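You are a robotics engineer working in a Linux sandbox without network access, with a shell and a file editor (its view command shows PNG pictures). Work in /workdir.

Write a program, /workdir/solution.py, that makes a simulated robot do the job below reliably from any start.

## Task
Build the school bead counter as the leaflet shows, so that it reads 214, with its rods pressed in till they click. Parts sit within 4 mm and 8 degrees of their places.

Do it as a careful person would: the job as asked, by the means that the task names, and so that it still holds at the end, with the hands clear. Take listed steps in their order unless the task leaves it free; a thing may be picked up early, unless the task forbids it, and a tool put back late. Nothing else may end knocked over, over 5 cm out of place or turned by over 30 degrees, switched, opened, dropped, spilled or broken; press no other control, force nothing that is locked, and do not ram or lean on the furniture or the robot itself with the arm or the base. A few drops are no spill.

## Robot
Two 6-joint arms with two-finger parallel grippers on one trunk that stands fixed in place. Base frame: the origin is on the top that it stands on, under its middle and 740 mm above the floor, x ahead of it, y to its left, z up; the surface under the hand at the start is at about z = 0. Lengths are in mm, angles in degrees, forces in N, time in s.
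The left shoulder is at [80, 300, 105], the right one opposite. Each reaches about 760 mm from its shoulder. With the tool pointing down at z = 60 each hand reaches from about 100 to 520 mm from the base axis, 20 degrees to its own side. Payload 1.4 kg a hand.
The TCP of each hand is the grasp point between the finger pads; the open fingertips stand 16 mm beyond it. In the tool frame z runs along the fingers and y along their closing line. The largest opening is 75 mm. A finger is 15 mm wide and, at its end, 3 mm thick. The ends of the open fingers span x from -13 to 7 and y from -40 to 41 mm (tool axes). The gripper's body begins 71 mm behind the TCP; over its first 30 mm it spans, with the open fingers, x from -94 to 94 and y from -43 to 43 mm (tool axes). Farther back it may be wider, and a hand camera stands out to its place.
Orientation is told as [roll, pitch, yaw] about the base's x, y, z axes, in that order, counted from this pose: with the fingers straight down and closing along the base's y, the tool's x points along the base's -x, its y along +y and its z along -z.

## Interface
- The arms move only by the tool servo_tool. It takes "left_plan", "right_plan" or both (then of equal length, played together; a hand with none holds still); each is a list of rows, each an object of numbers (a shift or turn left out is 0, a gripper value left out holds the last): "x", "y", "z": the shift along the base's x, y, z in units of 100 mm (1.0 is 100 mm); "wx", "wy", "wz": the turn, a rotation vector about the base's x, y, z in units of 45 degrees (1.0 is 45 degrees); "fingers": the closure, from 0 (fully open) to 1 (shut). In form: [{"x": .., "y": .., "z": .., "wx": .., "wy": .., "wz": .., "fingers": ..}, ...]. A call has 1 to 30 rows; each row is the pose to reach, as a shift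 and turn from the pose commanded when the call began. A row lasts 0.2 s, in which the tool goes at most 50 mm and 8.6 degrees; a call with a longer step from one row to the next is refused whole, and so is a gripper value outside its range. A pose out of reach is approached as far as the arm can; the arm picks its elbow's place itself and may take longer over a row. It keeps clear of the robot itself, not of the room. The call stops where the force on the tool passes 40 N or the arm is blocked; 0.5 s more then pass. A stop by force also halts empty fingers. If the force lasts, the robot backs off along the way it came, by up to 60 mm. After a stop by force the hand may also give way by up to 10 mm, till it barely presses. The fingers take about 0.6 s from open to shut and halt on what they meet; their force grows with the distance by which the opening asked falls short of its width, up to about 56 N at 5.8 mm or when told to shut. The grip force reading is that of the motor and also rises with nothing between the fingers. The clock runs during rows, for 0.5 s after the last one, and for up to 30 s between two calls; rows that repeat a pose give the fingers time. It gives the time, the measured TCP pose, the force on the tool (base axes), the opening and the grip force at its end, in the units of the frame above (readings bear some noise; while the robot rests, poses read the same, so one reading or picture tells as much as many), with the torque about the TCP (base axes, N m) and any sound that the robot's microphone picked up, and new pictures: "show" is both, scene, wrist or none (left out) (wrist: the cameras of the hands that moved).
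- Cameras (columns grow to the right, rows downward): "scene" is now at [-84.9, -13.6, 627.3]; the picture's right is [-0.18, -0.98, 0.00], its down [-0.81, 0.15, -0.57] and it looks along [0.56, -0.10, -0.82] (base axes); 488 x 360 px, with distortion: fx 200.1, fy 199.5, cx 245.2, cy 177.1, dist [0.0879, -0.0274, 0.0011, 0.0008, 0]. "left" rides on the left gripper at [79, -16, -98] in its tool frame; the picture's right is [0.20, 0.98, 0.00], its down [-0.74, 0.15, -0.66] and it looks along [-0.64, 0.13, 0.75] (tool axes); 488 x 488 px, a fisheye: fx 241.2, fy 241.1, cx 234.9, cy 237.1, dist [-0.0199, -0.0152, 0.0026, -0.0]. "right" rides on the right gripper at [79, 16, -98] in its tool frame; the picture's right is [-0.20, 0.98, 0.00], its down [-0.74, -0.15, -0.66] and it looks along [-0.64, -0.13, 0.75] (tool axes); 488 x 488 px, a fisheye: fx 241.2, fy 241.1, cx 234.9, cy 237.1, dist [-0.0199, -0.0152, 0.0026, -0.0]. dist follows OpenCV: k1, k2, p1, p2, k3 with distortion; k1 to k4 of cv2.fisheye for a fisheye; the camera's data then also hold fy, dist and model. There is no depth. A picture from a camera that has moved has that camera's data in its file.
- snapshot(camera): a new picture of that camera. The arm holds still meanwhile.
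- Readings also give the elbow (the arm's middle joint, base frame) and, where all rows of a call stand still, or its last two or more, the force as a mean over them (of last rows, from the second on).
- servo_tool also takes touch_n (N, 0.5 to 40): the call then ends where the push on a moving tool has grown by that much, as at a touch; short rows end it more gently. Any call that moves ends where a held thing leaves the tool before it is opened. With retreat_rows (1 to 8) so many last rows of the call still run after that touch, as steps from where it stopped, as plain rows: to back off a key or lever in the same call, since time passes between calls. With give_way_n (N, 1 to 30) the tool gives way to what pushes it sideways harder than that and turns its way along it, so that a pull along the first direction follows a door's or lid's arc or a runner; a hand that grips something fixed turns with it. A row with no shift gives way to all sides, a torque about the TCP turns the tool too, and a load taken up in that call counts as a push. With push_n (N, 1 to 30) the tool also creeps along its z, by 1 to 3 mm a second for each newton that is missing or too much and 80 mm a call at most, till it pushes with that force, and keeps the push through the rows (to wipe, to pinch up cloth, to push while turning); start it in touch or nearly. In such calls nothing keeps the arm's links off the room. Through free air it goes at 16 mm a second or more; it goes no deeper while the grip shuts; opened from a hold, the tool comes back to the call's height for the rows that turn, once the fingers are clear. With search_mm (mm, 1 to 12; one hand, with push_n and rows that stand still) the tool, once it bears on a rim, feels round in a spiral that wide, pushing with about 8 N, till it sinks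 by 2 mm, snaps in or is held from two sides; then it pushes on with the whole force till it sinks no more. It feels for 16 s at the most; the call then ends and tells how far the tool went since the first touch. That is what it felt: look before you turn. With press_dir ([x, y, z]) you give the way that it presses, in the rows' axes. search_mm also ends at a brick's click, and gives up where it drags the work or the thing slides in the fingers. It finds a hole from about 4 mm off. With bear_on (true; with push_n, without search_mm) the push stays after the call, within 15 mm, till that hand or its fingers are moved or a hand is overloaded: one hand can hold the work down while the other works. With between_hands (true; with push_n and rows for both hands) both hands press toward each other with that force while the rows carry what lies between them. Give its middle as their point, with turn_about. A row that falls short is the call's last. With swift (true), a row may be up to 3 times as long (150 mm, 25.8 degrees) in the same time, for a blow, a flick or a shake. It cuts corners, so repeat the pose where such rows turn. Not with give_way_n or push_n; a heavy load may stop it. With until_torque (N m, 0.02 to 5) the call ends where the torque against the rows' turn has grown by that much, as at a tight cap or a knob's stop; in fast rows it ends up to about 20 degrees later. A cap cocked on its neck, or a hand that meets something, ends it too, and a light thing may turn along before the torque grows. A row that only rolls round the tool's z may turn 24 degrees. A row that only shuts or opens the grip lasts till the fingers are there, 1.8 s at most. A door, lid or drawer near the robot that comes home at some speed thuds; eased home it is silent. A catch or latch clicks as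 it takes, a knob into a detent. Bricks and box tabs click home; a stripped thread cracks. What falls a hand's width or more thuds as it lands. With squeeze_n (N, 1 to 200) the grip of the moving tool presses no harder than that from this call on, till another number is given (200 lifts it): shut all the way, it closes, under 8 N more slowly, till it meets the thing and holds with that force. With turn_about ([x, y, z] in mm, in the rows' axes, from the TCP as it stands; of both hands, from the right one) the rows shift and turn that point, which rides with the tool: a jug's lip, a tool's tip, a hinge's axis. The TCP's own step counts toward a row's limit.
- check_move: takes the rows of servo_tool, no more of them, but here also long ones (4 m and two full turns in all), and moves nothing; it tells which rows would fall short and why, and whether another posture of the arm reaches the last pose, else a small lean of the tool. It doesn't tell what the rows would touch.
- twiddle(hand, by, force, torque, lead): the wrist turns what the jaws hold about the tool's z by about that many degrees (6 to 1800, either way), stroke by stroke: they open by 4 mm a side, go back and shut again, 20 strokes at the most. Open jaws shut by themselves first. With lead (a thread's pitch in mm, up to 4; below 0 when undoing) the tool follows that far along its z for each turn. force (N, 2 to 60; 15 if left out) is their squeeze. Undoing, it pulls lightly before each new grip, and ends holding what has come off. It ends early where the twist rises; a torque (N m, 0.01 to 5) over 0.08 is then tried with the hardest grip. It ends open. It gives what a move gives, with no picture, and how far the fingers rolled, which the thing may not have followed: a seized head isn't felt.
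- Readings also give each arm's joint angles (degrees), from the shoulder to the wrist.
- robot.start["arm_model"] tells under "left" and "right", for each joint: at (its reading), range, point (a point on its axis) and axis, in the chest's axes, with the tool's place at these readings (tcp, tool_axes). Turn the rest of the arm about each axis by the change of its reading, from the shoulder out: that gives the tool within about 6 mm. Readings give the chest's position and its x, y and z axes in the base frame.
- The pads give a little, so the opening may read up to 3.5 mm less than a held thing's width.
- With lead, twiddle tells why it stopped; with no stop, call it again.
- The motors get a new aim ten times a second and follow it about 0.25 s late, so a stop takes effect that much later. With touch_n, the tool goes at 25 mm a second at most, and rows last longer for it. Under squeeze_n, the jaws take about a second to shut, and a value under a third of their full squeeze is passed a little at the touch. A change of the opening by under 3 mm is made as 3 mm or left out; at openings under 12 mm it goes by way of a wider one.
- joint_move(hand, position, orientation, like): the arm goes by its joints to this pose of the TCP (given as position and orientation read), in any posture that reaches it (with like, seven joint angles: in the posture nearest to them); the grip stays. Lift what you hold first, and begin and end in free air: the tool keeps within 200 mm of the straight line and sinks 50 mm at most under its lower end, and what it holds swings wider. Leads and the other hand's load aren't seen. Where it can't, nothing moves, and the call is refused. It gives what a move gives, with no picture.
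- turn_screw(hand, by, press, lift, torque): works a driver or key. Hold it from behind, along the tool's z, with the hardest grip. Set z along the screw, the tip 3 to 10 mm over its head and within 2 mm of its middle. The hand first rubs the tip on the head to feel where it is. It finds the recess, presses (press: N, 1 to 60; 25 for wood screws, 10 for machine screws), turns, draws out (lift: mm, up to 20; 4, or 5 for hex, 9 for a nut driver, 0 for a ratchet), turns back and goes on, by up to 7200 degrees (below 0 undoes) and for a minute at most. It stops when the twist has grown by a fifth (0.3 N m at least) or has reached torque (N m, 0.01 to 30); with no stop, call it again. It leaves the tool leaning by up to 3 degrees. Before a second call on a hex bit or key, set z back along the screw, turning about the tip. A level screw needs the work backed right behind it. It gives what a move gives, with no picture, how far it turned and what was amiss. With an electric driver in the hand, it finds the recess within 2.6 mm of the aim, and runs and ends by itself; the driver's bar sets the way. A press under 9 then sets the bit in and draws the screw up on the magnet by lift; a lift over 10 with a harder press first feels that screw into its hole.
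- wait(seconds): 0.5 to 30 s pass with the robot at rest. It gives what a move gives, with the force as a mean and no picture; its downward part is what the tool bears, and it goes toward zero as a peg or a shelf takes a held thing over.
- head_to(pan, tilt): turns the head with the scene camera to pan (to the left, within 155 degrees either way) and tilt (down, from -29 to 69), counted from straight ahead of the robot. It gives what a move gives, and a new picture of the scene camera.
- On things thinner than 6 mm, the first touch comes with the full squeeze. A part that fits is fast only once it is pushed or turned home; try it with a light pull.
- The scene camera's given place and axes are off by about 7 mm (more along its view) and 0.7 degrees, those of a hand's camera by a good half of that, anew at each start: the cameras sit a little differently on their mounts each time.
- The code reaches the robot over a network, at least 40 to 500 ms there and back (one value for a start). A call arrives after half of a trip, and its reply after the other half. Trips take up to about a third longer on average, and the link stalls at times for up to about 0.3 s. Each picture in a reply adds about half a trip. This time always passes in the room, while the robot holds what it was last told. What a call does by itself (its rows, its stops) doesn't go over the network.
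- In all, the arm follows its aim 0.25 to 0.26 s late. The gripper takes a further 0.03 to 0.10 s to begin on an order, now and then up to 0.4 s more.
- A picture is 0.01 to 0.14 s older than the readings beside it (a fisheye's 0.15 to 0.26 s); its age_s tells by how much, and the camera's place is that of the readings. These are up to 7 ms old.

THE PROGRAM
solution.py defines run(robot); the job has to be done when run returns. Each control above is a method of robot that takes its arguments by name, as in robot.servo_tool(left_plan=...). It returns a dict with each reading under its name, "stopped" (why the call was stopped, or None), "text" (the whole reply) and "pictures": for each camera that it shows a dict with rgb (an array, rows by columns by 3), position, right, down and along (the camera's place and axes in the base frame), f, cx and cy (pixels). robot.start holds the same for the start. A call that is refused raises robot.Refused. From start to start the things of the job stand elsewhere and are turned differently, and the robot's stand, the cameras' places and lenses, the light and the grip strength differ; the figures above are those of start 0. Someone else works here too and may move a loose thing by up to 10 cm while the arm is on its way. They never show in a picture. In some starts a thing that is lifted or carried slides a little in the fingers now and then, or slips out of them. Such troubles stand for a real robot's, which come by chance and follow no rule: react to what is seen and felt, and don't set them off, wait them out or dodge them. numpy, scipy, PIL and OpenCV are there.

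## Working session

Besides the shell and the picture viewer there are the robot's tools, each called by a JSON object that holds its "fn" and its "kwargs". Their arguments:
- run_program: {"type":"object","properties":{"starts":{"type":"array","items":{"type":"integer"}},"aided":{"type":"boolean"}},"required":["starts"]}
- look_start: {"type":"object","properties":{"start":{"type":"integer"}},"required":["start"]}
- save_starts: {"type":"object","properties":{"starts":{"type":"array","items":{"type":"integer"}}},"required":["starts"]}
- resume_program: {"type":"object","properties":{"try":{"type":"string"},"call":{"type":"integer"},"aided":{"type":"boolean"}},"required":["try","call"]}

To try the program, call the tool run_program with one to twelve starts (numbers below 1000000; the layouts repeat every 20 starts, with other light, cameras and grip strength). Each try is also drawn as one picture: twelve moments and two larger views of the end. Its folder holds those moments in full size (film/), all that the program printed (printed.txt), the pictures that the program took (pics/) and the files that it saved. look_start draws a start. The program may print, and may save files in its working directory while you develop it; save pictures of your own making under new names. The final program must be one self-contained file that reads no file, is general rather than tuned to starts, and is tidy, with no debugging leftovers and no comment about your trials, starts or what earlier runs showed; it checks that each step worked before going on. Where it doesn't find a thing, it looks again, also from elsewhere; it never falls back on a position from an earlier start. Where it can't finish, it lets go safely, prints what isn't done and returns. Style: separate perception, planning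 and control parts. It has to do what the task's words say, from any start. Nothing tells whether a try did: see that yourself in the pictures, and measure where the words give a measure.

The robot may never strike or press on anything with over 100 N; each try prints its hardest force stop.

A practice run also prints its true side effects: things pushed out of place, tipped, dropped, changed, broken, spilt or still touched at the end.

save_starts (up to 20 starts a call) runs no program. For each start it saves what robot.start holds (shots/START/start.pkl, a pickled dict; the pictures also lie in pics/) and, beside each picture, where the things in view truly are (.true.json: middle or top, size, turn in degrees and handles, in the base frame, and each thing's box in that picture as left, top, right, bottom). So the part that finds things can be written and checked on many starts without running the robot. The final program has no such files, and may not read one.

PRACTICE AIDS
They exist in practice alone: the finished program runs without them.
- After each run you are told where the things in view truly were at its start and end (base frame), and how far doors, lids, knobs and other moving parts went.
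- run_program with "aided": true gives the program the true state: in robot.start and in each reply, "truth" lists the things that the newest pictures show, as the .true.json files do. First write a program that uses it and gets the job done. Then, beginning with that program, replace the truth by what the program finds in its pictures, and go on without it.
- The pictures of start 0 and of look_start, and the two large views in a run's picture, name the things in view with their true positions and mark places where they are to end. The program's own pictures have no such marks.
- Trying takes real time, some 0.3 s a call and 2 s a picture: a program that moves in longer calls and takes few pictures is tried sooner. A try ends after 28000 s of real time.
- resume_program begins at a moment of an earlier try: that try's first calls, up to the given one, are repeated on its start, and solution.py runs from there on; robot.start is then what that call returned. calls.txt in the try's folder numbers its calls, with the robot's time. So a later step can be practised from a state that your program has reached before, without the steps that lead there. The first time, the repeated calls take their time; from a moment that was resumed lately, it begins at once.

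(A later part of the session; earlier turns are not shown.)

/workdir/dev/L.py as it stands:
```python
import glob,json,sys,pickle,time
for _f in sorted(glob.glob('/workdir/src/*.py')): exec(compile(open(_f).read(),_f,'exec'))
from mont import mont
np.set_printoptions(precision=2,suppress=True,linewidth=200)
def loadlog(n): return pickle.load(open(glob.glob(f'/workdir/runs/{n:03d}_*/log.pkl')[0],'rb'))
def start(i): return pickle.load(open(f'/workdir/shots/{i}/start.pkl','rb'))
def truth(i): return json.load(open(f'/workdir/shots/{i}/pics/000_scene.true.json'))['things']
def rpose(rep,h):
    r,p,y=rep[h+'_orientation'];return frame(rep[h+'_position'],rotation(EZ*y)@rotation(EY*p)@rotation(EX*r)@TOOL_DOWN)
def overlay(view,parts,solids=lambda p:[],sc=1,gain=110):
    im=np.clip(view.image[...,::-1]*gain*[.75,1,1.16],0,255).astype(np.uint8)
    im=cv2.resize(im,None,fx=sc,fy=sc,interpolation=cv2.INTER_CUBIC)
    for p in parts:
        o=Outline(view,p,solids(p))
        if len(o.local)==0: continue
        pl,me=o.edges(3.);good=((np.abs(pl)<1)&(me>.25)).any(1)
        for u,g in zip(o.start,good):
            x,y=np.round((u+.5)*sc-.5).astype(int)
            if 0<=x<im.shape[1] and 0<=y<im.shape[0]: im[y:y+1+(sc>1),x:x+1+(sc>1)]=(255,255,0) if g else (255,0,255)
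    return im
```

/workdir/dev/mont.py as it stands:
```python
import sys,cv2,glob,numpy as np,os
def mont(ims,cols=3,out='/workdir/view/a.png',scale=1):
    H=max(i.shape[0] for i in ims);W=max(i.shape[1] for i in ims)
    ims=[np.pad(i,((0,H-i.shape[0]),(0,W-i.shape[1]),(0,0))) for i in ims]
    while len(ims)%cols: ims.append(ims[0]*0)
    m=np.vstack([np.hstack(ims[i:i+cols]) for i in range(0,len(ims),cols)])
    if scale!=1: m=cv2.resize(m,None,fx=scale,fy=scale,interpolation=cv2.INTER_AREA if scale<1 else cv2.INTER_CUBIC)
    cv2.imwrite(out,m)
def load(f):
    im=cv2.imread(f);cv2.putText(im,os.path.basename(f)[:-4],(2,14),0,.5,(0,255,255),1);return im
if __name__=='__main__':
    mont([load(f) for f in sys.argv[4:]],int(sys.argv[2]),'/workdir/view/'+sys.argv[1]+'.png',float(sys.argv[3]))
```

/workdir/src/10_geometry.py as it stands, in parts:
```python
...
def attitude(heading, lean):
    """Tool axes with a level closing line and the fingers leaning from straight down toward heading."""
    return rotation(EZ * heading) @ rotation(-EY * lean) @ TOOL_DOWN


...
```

View /workdir/start0/pics/000_scene.png

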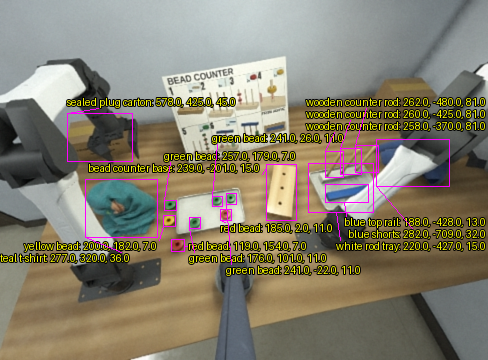

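```bash
cd /workdir/dev; cat > q.py <<'E'
from L import *
for i in range(20):
    T={}
    for f in glob.glob(f'/workdir/shots/{i}/pics/*.true.json'):
        for t in json.load(open(f))['things']: T[(t['name'],tuple(t['centre']))]=t
    T=list(T.values())
    def g(n): return [t for t in T if t['name']==n]
    s=lambda t:'(%d,%d;%d)'%(t['centre'][0],t['centre'][1],t.get('yaw',0))
    print(i,'base',*map(s,g('bead counter base')),'rt',*map(s,g('white rod tray')),'rail',*map(s,g('blue top rail')),'bt',*map(s,g('white bead tray')),'| beads',' '.join('%s%d,%d%s'%(t['name'][0],t['centre'][0],t['centre'][1],'t' if t['centre'][2]>9 else '') for t in T if t['name'].endswith(' bead')))
    print('     ',[(t['name'],*map(int,t['centre']),*( [tuple(map(int,t['size'])),int(t['yaw'])] if 'size' in t else [int(t['top_z'])])) for t in T if not any(k in t['name'] for k in('bead','rod','rail')) or 'leaflet' in t['name']])
E
python3 q.py; cat ../runs/007*/printed.txt | cut -c1-220 | head -60
```

```text
0 base (239,-201;-23) rt (220,-427;-88) rail (188,-428;-88) bt | beads r119,154 r185,2t y200,182 g257,179 g176,101t g241,26t g241,-22t
      [('blue shorts', 282, -709, 32, 115), ('teal t-shirt', 277, 320, 36, 120), ('sealed plug carton', 578, 425, 45, (170, 120, 90), -84)]
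1 base (291,-162;-124) rt (273,-390;-90) rail (241,-390;-90) bt (263,100;0) | beads r307,227 r311,72t y263,72t g183,232 g239,128t g287,128t g335,128t
      [('teal t-shirt', 327, 369, 37, 124), ('bead counter leaflet', 562, -51, 133, (420, 193, 265), -80)]
2 base (191,-39;133) rt (273,-290;-90) rail (241,-290;-90) bt (263,200;-90) | beads r228,276t r235,152t y235,200t g169,202 g290,244t g291,176t g291,128t
      [('teal t-shirt', 327, 469, 37, 124), ('blue shorts', 332, -559, 32, 115)]
3 base (234,-47;178) rt (224,-282;-86) rail (194,-264;73) bt (213,200;-90) | beads r117,221 r185,152t y185,200t g194,332 g183,261t g241,176t g241,128t
      [('teal t-shirt', 277, 469, 37, 124), ('bead counter leaflet', 519, 90, 133, (420, 193, 265), -83)]
4 base (279,-137;-175) rt (273,-390;-90) rail (241,-390;-90) bt (263,100;-90) | beads r167,138 r235,52t y262,232 g251,154t g180,212 g291,76t g291,28t
      [('teal t-shirt', 327, 369, 37, 124), ('bead counter leaflet', 577, -98, 133, (420, 193, 265), -83)]
5 base (287,-128;34) rt (267,-388;-101) rail (247,-400;66) bt (263,100;-90) | beads r235,148t r235,52t y235,100t g308,230 g291,124t g291,76t g291,28t
      [('teal t-shirt', 327, 369, 37, 124), ('bead counter leaflet', 559, -155, 133, (420, 193, 265), -99)]
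6 base (231,-130;103) rt (219,-375;-102) rail (188,-369;-102) bt | beads r185,148t r185,52t y129,237 g241,172t g241,124t g241,76t g241,28t
      [('teal t-shirt', 277, 369, 37, 124), ('blue shorts', 282, -659, 32, 115), ('sealed plug carton', 578, 475, 45, (170, 120, 90), -84)]
7 base (267,-155;138) rt (266,-391;-93) rail (268,-383;89) bt (263,100;-90) | beads r178,106 r235,52t y235,100t g222,228 g281,226 g291,76t g291,28t
      [('teal t-shirt', 327, 369, 37, 124), ('bead counter leaflet', 562, -210, 133, (420, 193, 265), -75)]
8 base (212,-121;172) rt (273,-390;-90) rail (241,-390;-90) bt (263,100;-90) | beads r177,184 r235,52t y235,100t g170,120 g308,161t g291,76t g291,28t
      [('teal t-shirt', 327, 369, 37, 124), ('bead counter leaflet', 571, -203, 133, (420, 193, 265), -91)]
9 base (242,-103;-36) rt (223,-340;-90) rail (207,-334;-77) bt (213,150;-90) | beads r120,227 r185,102t y185,150t g241,222t g248,277 g241,126t g241,78t
      [('teal t-shirt', 277, 419, 37, 124), ('bead counter leaflet', 540, -88, 133, (420, 193, 265), -88)]
10 base (246,-182;-4) rt (219,-423;-91) rail (187,-422;-91) bt | beads r131,47 r185,2t y250,180 g185,185 g241,74t g241,26t g241,-22t
      [('teal t-shirt', 277, 320, 36, 121), ('bead counter leaflet', 518, -196, 133, (420, 193, 265), -76), ('sealed plug carton', 578, 425, 45, (170, 120, 90), -84)]
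11 base (247,-127;83) rt (272,-385;-95) rail (268,-388;-101) bt (263,100;-90) | beads r175,140 r235,52t y277,229 g291,172t g221,231 g291,76t g291,28t
      [('teal t-shirt', 327, 369, 37, 124), ('bead counter leaflet', 558, -140, 133, (420, 193, 265), -91)]
12 base (190,-168;22) rt (271,-375;-97) rail (264,-370;-88) bt (263,100;-90) | beads r235,148t r235,52t y303,138t g301,234 g178,122 g291,76t g291,28t
      [('teal t-shirt', 327, 369, 37, 124), ('bead counter leaflet', 578, -145, 133, (420, 193, 265), -101)]
13 base (285,-204;41) rt (266,-433;-87) rail (234,-435;-87) bt | beads r201,182 r235,2t y235,50t g166,73 g298,184 g291,26t g291,-22t
      [('teal t-shirt', 327, 320, 36, 121), ('blue shorts', 332, -709, 32, 115), ('sealed plug carton', 628, 425, 45, (170, 120, 90), -84)]
14 base (282,-141;-87) rt (276,-397;-88) rail (244,-398;-88) bt (263,100;-90) | beads r235,148t r235,52t y178,176 g291,172t g291,124t g291,76t g291,28t
      [('teal t-shirt', 327, 369, 37, 124), ('bead counter leaflet', 617, -149, 133, (420, 193, 265), -88)]
15 base (240,-86;173) rt (269,-396;-85) rail (237,-399;-85) bt (263,100;-90) | beads r187,226 r235,52t y168,98 g259,239 g291,124t g291,76t g291,28t
      [('teal t-shirt', 327, 369, 37, 124), ('bead counter leaflet', 560, -242, 133, (420, 193, 265), -90)]
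16 base (246,-85;-32) rt (218,-348;-90) rail (186,-348;-90) bt (213,150;-90) | beads r121,163 r185,102t y185,150t g151,287 g241,174t g241,126t g241,78t
      [('bead counter leaflet', 521, -187, 133, (420, 193, 265), -78), ('teal t-shirt', 277, 419, 37, 124)]
17 base (244,-149;29) rt (270,-375;-94) rail (238,-373;-94) bt (263,100;-90) | beads r235,148t r235,52t y235,100t g166,131 g307,236 g291,76t g291,28t
      [('teal t-shirt', 327, 369, 37, 124), ('bead counter leaflet', 614, -143, 133, (420, 193, 265), -91)]
18 base (236,-130;-36) rt (275,-401;-82) rail (243,-405;-82) bt (263,100;-90) | beads r237,183t r235,52t y171,187 g291,172t g291,124t g291,76t g291,28t
      [('teal t-shirt', 327, 369, 37, 124), ('bead counter leaflet', 560, -154, 133, (420, 193, 265), -101)]
19 base (190,-97;-136) rt (223,-340;-90) rail (191,-340;-90) bt (213,150;-90) | beads r120,193 r185,102t y185,150t g243,235t g168,283 g241,126t g241,78t
      [('teal t-shirt', 277, 419, 37, 124), ('bead counter leaflet', 553, -82, 133, (420, 193, 265), -90)]
fingers True
fingers True
10
1 base 5 ['T1.00', 'T1.00', 'T1.00', 'T0.77', 'T0.96', 'T0.93', 'T0.88', 'T0.88']
2 base 7 ['T0.97', 'T1.00', '-', '-', 'T0.96', 'T0.88', 'T0.83', 'T0.85']
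3 tray 10 ['T0.96', 'T1.00', 'T0.65', 'T0.76', 'T0.91']
4 over 12 ['T0.94', 'T1.00', 'T0.66', 'T0.76', 'T0.83']
  fine 1 [-0.2 -0.6 -0.2] [-0.1  0.3 -0.3]
5 lifted 17 ['T0.98', 'T0.70']
[10.3  0.2 43. ] [-13.2  -0.5 -55.8]
  fine 4 [ 0.3 -0.2 -1. ] [-0.1  0.1 -0. ]
6 gap 26 ['T1.00', 'T0.62']
  tip-mouth [0.6 0.1 7.9] [ 9.9  0.1 43.1] [-13.5  -0.5 -55.7]
  fine 1 [-0.6  0.1  0.2] [ 0.1 -0.1  0.1]
above p [278.2 -81.4 152. ] F [-0.1  0.6  0.4] w 8.7 50.7 []
in tip [ 1.   0.2 -8. ] p [278.4 -81.7 141.2] F [-0.7  0.5  4.7] w 8.7 51.3 []
  press 17 dq cmd [ 0.   3.3  3.3  1.1 -0.3  0.1] dq read [-0.1  0.   0.5 -0.4  0.1 -0. ] dp [-0.4 -0.7 -2.4] F [-0.9 -0.1 15.2] [-0.02, 0.03, 0.04] ['heard: snap']
  press 0 dq cmd [0. 0. 0. 0. 0. 0.] dq read [-0.1  0.1 -0.  -0.2  0.1 -0. ] dp [ 0.6  0.4 -0.6] F [0.7 0.4 0.6] [-0.06, -0.02, 0.0] []
7 pressed 31 ['T0.97']
open p [278.7 -80.8 128.4] F [ 0.7 -0.2 -0.1] w 33.7 0.2 []
8 left 34 ['T0.99', 'T0.75']
[-60.2   0.1  69.2] [-0.1 -0.2 57.3]
9 over 36 ['T0.79', 'T0.98', 'T0.82', 'T0.85']
  fine 1 [-0.1 -0.4 -0. ] [-0.  -0.   0.3]
10 lifted 41 ['T1.00', 'T0.81']
[11.3  0.5 43.7] [-13.5  -0.2 -55.7]
  fine 3 [ 0.5  0.2 -0.1] [ 0.2 -0.1  0.1]
11 gap 48 ['T1.00', 'T0.54']
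  tip-mouth [-0.3 -0.4  6.9] [11.2  0.4 43.7] [-13.5  -0.2 -55.7]
  fine 2 [-0.4 -0.2 -0.5] [-0.3  0.2 -0.1]
above p [ 282.6 -141.7  153.5] F [0.8 0.6 1. ] w 8.7 51.1 []
in tip [ 0.2  0.4 -7.5] p [ 281.8 -142.5  142.7] F [-0.6  1.4  4. ] w 8.7 51.0 []
  press 17 dq cmd [ 0.   2.9  3.3  1.2 -0.3  0.1] dq read [-0.   0.   0.4 -0.2  0.3  0. ] dp [-1.1 -0.2 -1.8] F [-1.7  0.2 15.3] [-0.02, 0.01, 0.02] ['heard: snap']
  press 0 dq cmd [0. 0. 0. 0. 0. 0.] dq read [ 0.   0.1 -0.2  0.   0.1 -0. ] dp [0.3 0.3 0.1] F [ 0.   0.8 -0.7] [0.04, 0.01, 0.01] []
12 pressed 54 ['T1.00']
open p [ 282.6 -141.5  130.2] F [-0.1 -0.5  0.5] w 33.7 0.0 []
13 left 57 ['T1.00', 'T0.63']
[-0.2  0.1 70.9] [ 0.2  0.6 57.3]
14 over 59 ['T0.82', 'T0.97', 'T0.90']
  fine 1 [ 0.4 -0.1  0.8] [-0.  -0.1  0.1]
15 lifted 64 ['T1.00', 'T0.76']
[ 9.6  0.5 42. ] [-13.   -0.  -55.8]
  fine 2 [-0.2 -0.3 -0.1] [ 0.   0.2 -0.1]
16 gap 70 ['T1.00', 'T0.66']
  tip-mouth [0.4 1.  6.9] [ 9.2  0.5 42.1] [-12.9  -0.1 -55.8]
  fine 1 [ 0.1 -0.4 -0.5] [-0.2  0.3  0. ]
above p [ 284.8 -201.7  151.4] F [1.3 0.4 0.3] w 8.7 51.2 []
in tip [ 0.4 -0.  -7.9] p [ 284.5 -202.3  140.2] F [-0.5  0.3  4.1] w 8.7 51.1 []
  press 17 dq cmd [ 0.   2.6  3.3  1.1 -0.3  0.1] dq read [ 0.   0.1  0.4 -0.2  0.1 -0. ] dp [-1.1 -0.2 -2.5] F [-0.8 -0.3 14.6] [0.0, 0.01, -0.06] ['heard: snap']
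  press 0 dq cmd [0. 0. 0. 0. 0. 0.] dq read [ 0.1  0.1  0.1 -0.1 -0.  -0.1] dp [-0.2  0.1 -0.7] F [-1.8 -2.5 -1. ] [-0.07, 0.01, -0.02] []
17 pressed 75 ['T1.00']
open p [ 285.2 -201.7  127.5] F [-0.2 -0.3 -1.4] w 33.7 0.0 []
18 left 78 ['T1.00', 'T0.67']
[59.9  0.  70.4] [ 0.2  0.2 57.3]
19 rail 83 ['T0.94']
  fine 2 [-0.1  0.1  0.7] [-0.1  0.1  0. ]
20 near 86 ['T0.88']
  fine 2 [ 0.5 -0.2 -1. ] [-0.  -0.  -0.1]
at p [ 242.5 -392.1   23.7] F [-2.9 -0.1  7.6] w 52.4 0.1 []
shut p [ 244.8 -393.    24.1] F [-0.8 -0.1  5.3] w 25.3 50.9 []
```

View /workdir/runs/007_start14/film.png

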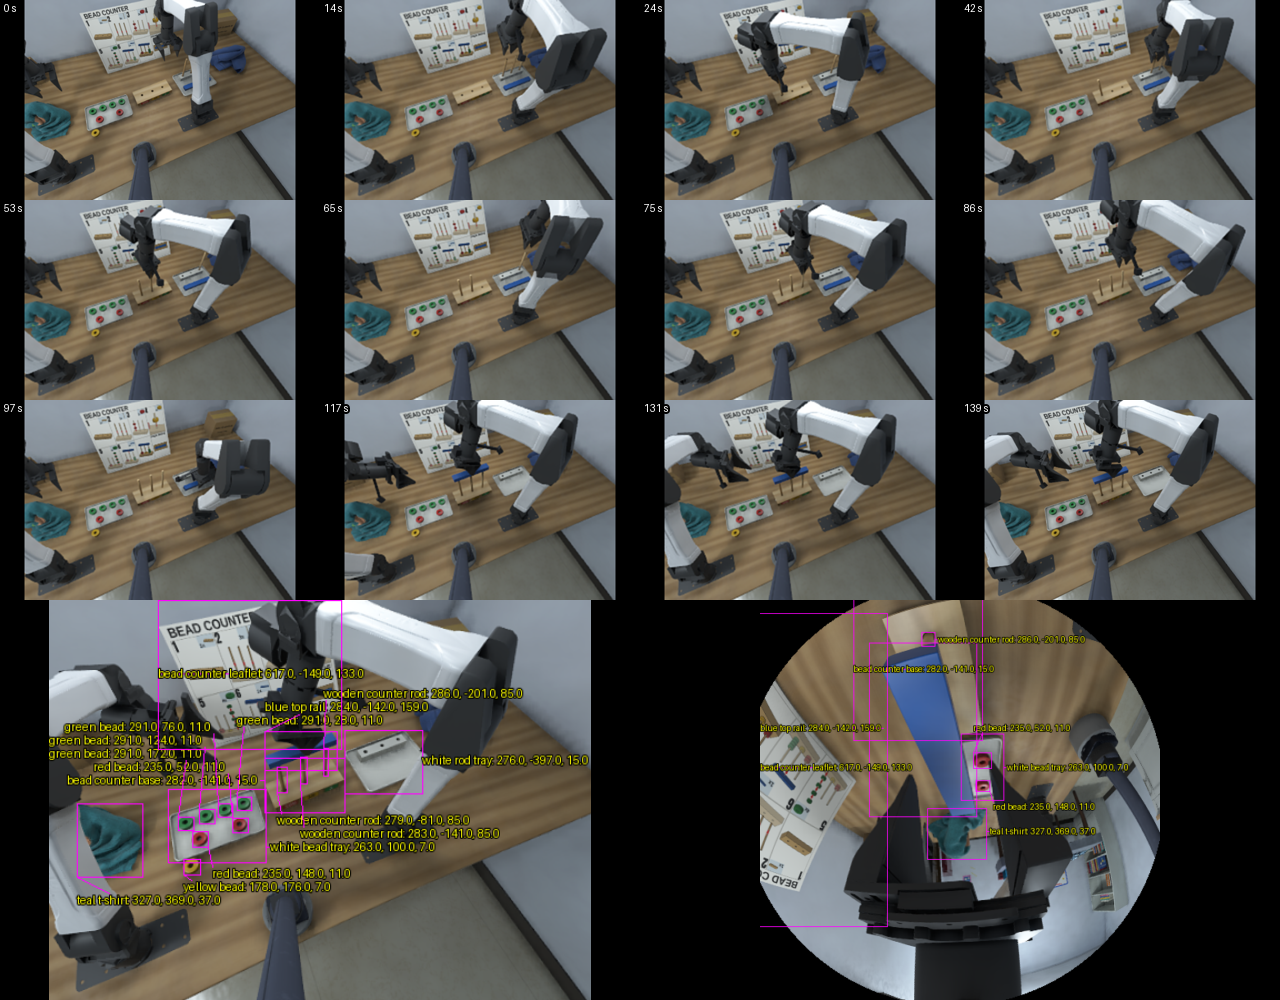

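```bash
cd /workdir/dev; cat > q.py <<'E'
from L import *
s=start(1)
for h in('left','right'):
    p=s['pictures'][h];print(h,s[h+'_position'],p['position'],p['along'],p['down'],list(p.keys()))
print(attitude(0,25))
print(s.keys())
log=loadlog(7);print(log[5][2].keys());print(log[3][2]['text'])
E
python3 q.py; python3 mont.py a 4 0.4 ../runs/007*/o0[1-8]*.png ../runs/007*/o19* ../runs/007*/o20* ../runs/007*/o24* ../runs/007*/o26*; cat e4.py | sed -n 1,200p | grep -n -i -A22 "for bead\|for bd\|for x in\|bead" | head -70
```

```text
left [396.3, 296.2, 115.7] [321.1 280.4 215.5] [ 0.62  0.13 -0.77] [0.75 0.16 0.64] ['position', 'right', 'down', 'along', 'f', 'cx', 'cy', 'fy', 'dist', 'model', 'age_s', 'rgb']
right [398.0, -296.9, 122.5] [ 322.6 -280.9  222.5] [ 0.62 -0.13 -0.78] [ 0.76 -0.16  0.63] ['position', 'right', 'down', 'along', 'f', 'cx', 'cy', 'fy', 'dist', 'model', 'age_s', 'rgb']
[[-0.91  0.    0.42]
 [ 0.    1.    0.  ]
 [-0.42  0.   -0.91]]
dict_keys(['stopped', 'text', 'time_s', 'left_position', 'left_orientation', 'left_contact_force', 'left_torque', 'left_grip_width', 'left_finger_force', 'left_joint angles', 'left_elbow', 'right_position', 'right_orientation', 'right_contact_force', 'right_torque', 'right_grip_width', 'right_finger_force', 'right_joint angles', 'right_elbow', 'chest position', 'chest axes', 'head pan, tilt', 'pictures', 'arm_model'])
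dict_keys(['stopped', 'text', 'time_s', 'left_position', 'left_orientation', 'left_contact_force', 'left_torque', 'left_grip_width', 'left_finger_force', 'left_joint angles', 'left_elbow', 'right_position', 'right_orientation', 'right_contact_force', 'right_torque', 'right_grip_width', 'right_finger_force', 'right_joint angles', 'right_elbow', "right joints allow a turn about the tool's z of", 'chest position', 'chest axes', 'head pan, tilt', 'truth', 'pictures'])
time_s: 4.3
left_position: [397.6, 296.0, 109.8]
left_orientation: [-0.5, 1.1, 0.0]
left_contact_force: [0.5, 0.5, 0.5]
left_torque: [0.0, -0.01, -0.01]
left_grip_width: 75.0
left_finger_force: 0.1
left_joint angles: [0.4, 25.5, 0.0, 76.9, 78.7, 89.5, 0.4]
left_elbow: [193.8, 298.9, 343.2]
right_position: [282.3, -139.9, 203.9]
right_orientation: [0.1, -25.8, 35.0]
right_contact_force: [-0.7, -0.4, -1.3]
right_torque: [-0.01, -0.04, 0.04]
right_grip_width: 75.0
right_finger_force: 0.2
right_joint angles: [35.8, -11.3, 0.0, 97.7, 67.8, 90.2, 0.7]
right_elbow: [34.0, -319.1, 363.9]
right joints allow a turn about the tool's z of: [120.0, -120.0]
chest position: [-0.1, -0.1, 105.0]
chest axes: [[1.0, 0.0, 0.0], [0.0, 1.0, 0.0], [0.0, 0.0, 1.0]]
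head pan, tilt: [-22.7, 60.6]
8:    beads=[Bead(c,b,frame([x,y,z]),[1,1,0,0,0,0]) for c,x,y,z in[('red',235,52,10.5),('red',235,148,10.5),('yellow',178,176,6.5),('green',291,28,10.5),('green',291,76,10.5),('green',291,124,10.5),('green',291,172,10.5)]]
9-    holder=Holder(b,flat_frame([316,-395,17],-88),[1,1,.3,0,0,.5]);rail=Rail(b,flat_frame([244,-398,13],-88),[1,1,0,0,0,.5])
10-    rods=[Rod(b,frame([x,y,81]),[1,1,.3,.7,.7,0]) for x,y in[(314,-340),(316,-395),(318,-450)]]
11:    parts=[base,holder,rail]+beads+rods
12-    sol=lambda p:[o.solid() for o in parts if o is not p]
13-    def look(which,tag,v=None):
14-        v=v or R.view();out=[]
15-        for p in which:
16:            r=fit_part(v,p,sol(p),1.2 if isinstance(p,Bead) else .6);out.append('-' if r is None else f'{"FT"[r]}{p.support:.2f}')
17-        cnt[0]+=1;print(cnt[0],tag,len(robot.log),out);cv2.imwrite(f'o{cnt[0]:02d}_{tag}.png',overlay(v,which,sol,2))
18-    R.rel([0,0,54],[0,-15,0]);R.to([380,-280,230],5,28);R.to([282,-141,200],35,25)
19-    v=R.view()
20:    marks=[('hole',base,base.mouth(k)-1.4*EZ) for k in range(3)]+[(x.colour,x,np.zeros(3)) for x in beads]
21:    spots=[('hole',v.project(q)) for q in find_holes(v,base.position())]+[(c,v.project(q)) for c in('red','yellow','green') for q in find_beads(v,c)]
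22:    print(match_marks(v,marks,spots));look([base]+beads,'base',v)
23:    R.to([282,-141,110],10,20);look([base]+beads,'base')
24-    R.to([290,-200,215],10,25);R.to([316,-395,215],-10,25);look([rail,holder]+rods,'tray')
25-    LE=13
26-    for k,rod in enumerate(rods):
27-        hd=-2
28-        top=rod.position()+75*EZ
29-        R.to(top+[0,0,40],hd,20,fingers=.55);look([rail,holder]+rods[k:],'over')
30-        g=apply(rod.pose(),[0,0,45]);T=frame(g,attitude(hd,LE));R.go(T,step=20);R.fine(T,1.)
31-        R.rel(fingers=1);rod.hand_to(R.arm,[1,1,.7,1,1,0])
32-        R.rel([0,0,42],step=12);look([holder,rod],'lifted');print(rod.local_pose()[:3,3],rod.local_pose()[:3,2]*57.3)
33-        z=R.arm.pose()[2,3]+2
34-        R.to([350,g[1],z],hd,LE);R.to([355,-250,z],10,LE)
35-        m=apply(base.pose(),base.mouth(k));R.to([m[0]+10,m[1],z],10,LE)
36-        def goal(gap):
37-            A=attitude(10,LE);ax=A@rod.local_pose()[:3,2];A=rotation(turn_between(ax,EZ))@A
38-            return frame(apply(base.pose(),base.mouth(k))+gap*EZ-A@apply(rod.local_pose(),[0,0,-75]),A)
39-        R.fine(goal(7));look([base,rod],f'gap');print('  tip-mouth',apply(rod.pose(),[0,0,-75])-apply(base.pose(),base.mouth(k)),rod.local_pose()[:3,3],rod.local_pose()[:3,2]*57.3)
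40-        R.fine(goal(3),.7);R.say('above')
41-        R.rel([0,0,-16],step=4);R.say(f'in tip {apply(rod.pose(),[0,0,-75])-m}')
42-        for F in[(4,8,12,15,18,21,24,27,30),(10,14,17,20,23,26,29),(15,25,32)][k]:
43-            rep=R.press(goal(-20),F,step=6,hold=1)
44-            if 'snap' in rep['text']: break
45-        R.press(goal(-20),0,step=10,hold=1);look([base],'pressed')
--
49:    order=[(beads[0],0,60),(beads[1],0,30),(beads[2],1,10),(beads[3],2,55),(beads[4],2,55)]
50:    for bead,k,down in order:
51:        p=bead.position();az=bearing(p-R.arm.foot);LE=20 if np.hypot(*(p-R.arm.foot)[:2])<470 else 25
52:        hd=az if bead.colour=='yellow' else 15 if p[1]<100 else 35
53:        R.to([p[0]+10,min(p[1],20),205],30,25,fingers=.35);R.to(p+[0,0,50],hd,LE);look([bead],'bead')
54-        def grasp(up):
55:            A=attitude(hd,LE);return frame(bead.position()+[0,0,-6.5+1+up]-A@[-1,0,16]+[0,0,6*np.sin(np.radians(LE))],A)
56:        R.fine(grasp(18),1.);look([bead],'near');R.go(grasp(0),step=8);R.fine(grasp(0),1.,3);R.say('at')
57:        R.rel(fingers=1,squeeze_n=200);R.say('shut');bead.hand_to(R.arm,[1,1,1,2,2,2]);print('  local',bead.local_pose()[:3,3],bead.local_pose()[:3,2]*57.3)
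58-        R.rel([0,0,40],step=15);R.to([p[0]+10,min(p[1],20),205],30,LE+3)
59-        rod=base.rods[k]
60-        def goal(gap):
61:            A=attitude(25,LE);ax=A@bead.local_pose()[:3,2];A=rotation(turn_between(ax,rod.pose()[:3,2]))@A
62:            return frame(apply(rod.pose(),[0,0,75+6.5+gap])-A@bead.local_pose()[:3,3],A)
63:        R.go(goal(22));R.fine(goal(22),1.);look([base,bead]+rods,'overrod');print('  local',bead.local_pose()[:3,3],bead.local_pose()[:3,2]*57.3,'rod',rod.local_pose()[:3,3],rod.local_pose()[:3,2]*57.3)
64:        R.go(goal(4));R.fine(goal(4),.7);look([base,bead]+rods,'atrod');print('  off',bead.position()-apply(rod.pose(),[0,0,75]))
65:        R.rel([0,0,-20],step=4);R.say('on');print('  off',bead.position()-apply(rod.pose(),[0,0,75]));look([],'onrod')
66-        R.go(goal(-6.5-max(down,14)),step=10);R.say('down');R.rel(fingers=.4);R.say('released');R.rel(hold=2);R.say('waited')
67:        n=sum(getattr(x,'k',-1)==k for x in beads);bead.k=k;bead.place(frame(base.mouth(k)+(6.5+13*n)*EZ),[1,1,.5,1,1,0],base)
68:        R.rel([0,0,max(down,14)+28],step=20);look([base,bead],'done')
69-    LE=20;R.rel([0,0,8]);R.to([290,-280,215],0,25,fingers=.3);R.to([244,-398,205],-70,20)
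70-    R.to(rail.position()+[0,0,70],-88,LE);look([rail],'rail')
71-    def grasp(up):
72-        A=attitude(rail.heading(),LE);return frame(rail.position()+[0,0,-9+2+up]-A@[-1,0,16]+[0,0,6*np.sin(np.radians(LE))],A)
73-    R.fine(grasp(25),1.);look([rail],'near');R.go(grasp(0),step=8);R.fine(grasp(0),1.,3);R.say('at')
74-    R.rel(fingers=1);R.say('shut');rail.hand_to(R.arm,[1,1,1,1,1,1]);print('  local',rail.local_pose()[:3,3])
75-    R.rel([0,0,60],step=15);look([rail],'lifted');print('  local',rail.local_pose()[:3,3])
76-    R.to([280,-340,215],-60,28);R.to([330,-140,235],-45,30);look([rail,base]+rods,'high')
77-    Lh.rel([0,0,70],[0,-25,0]);Lh.to([330,120,130],-75,60);Lh.to([340,60,150],-88,85,hold=1);Lh.view();Lh.to([330,0,170],-90,100,hold=1);Lh.view();Lh.to([330,120,130],-75,60)
78-    def goal(gap):
79-        P=frame(apply(base.pose(),[0,0,145+9+gap]),base.pose()[:3,:3]);return P@inverse(rail.local_pose())
```

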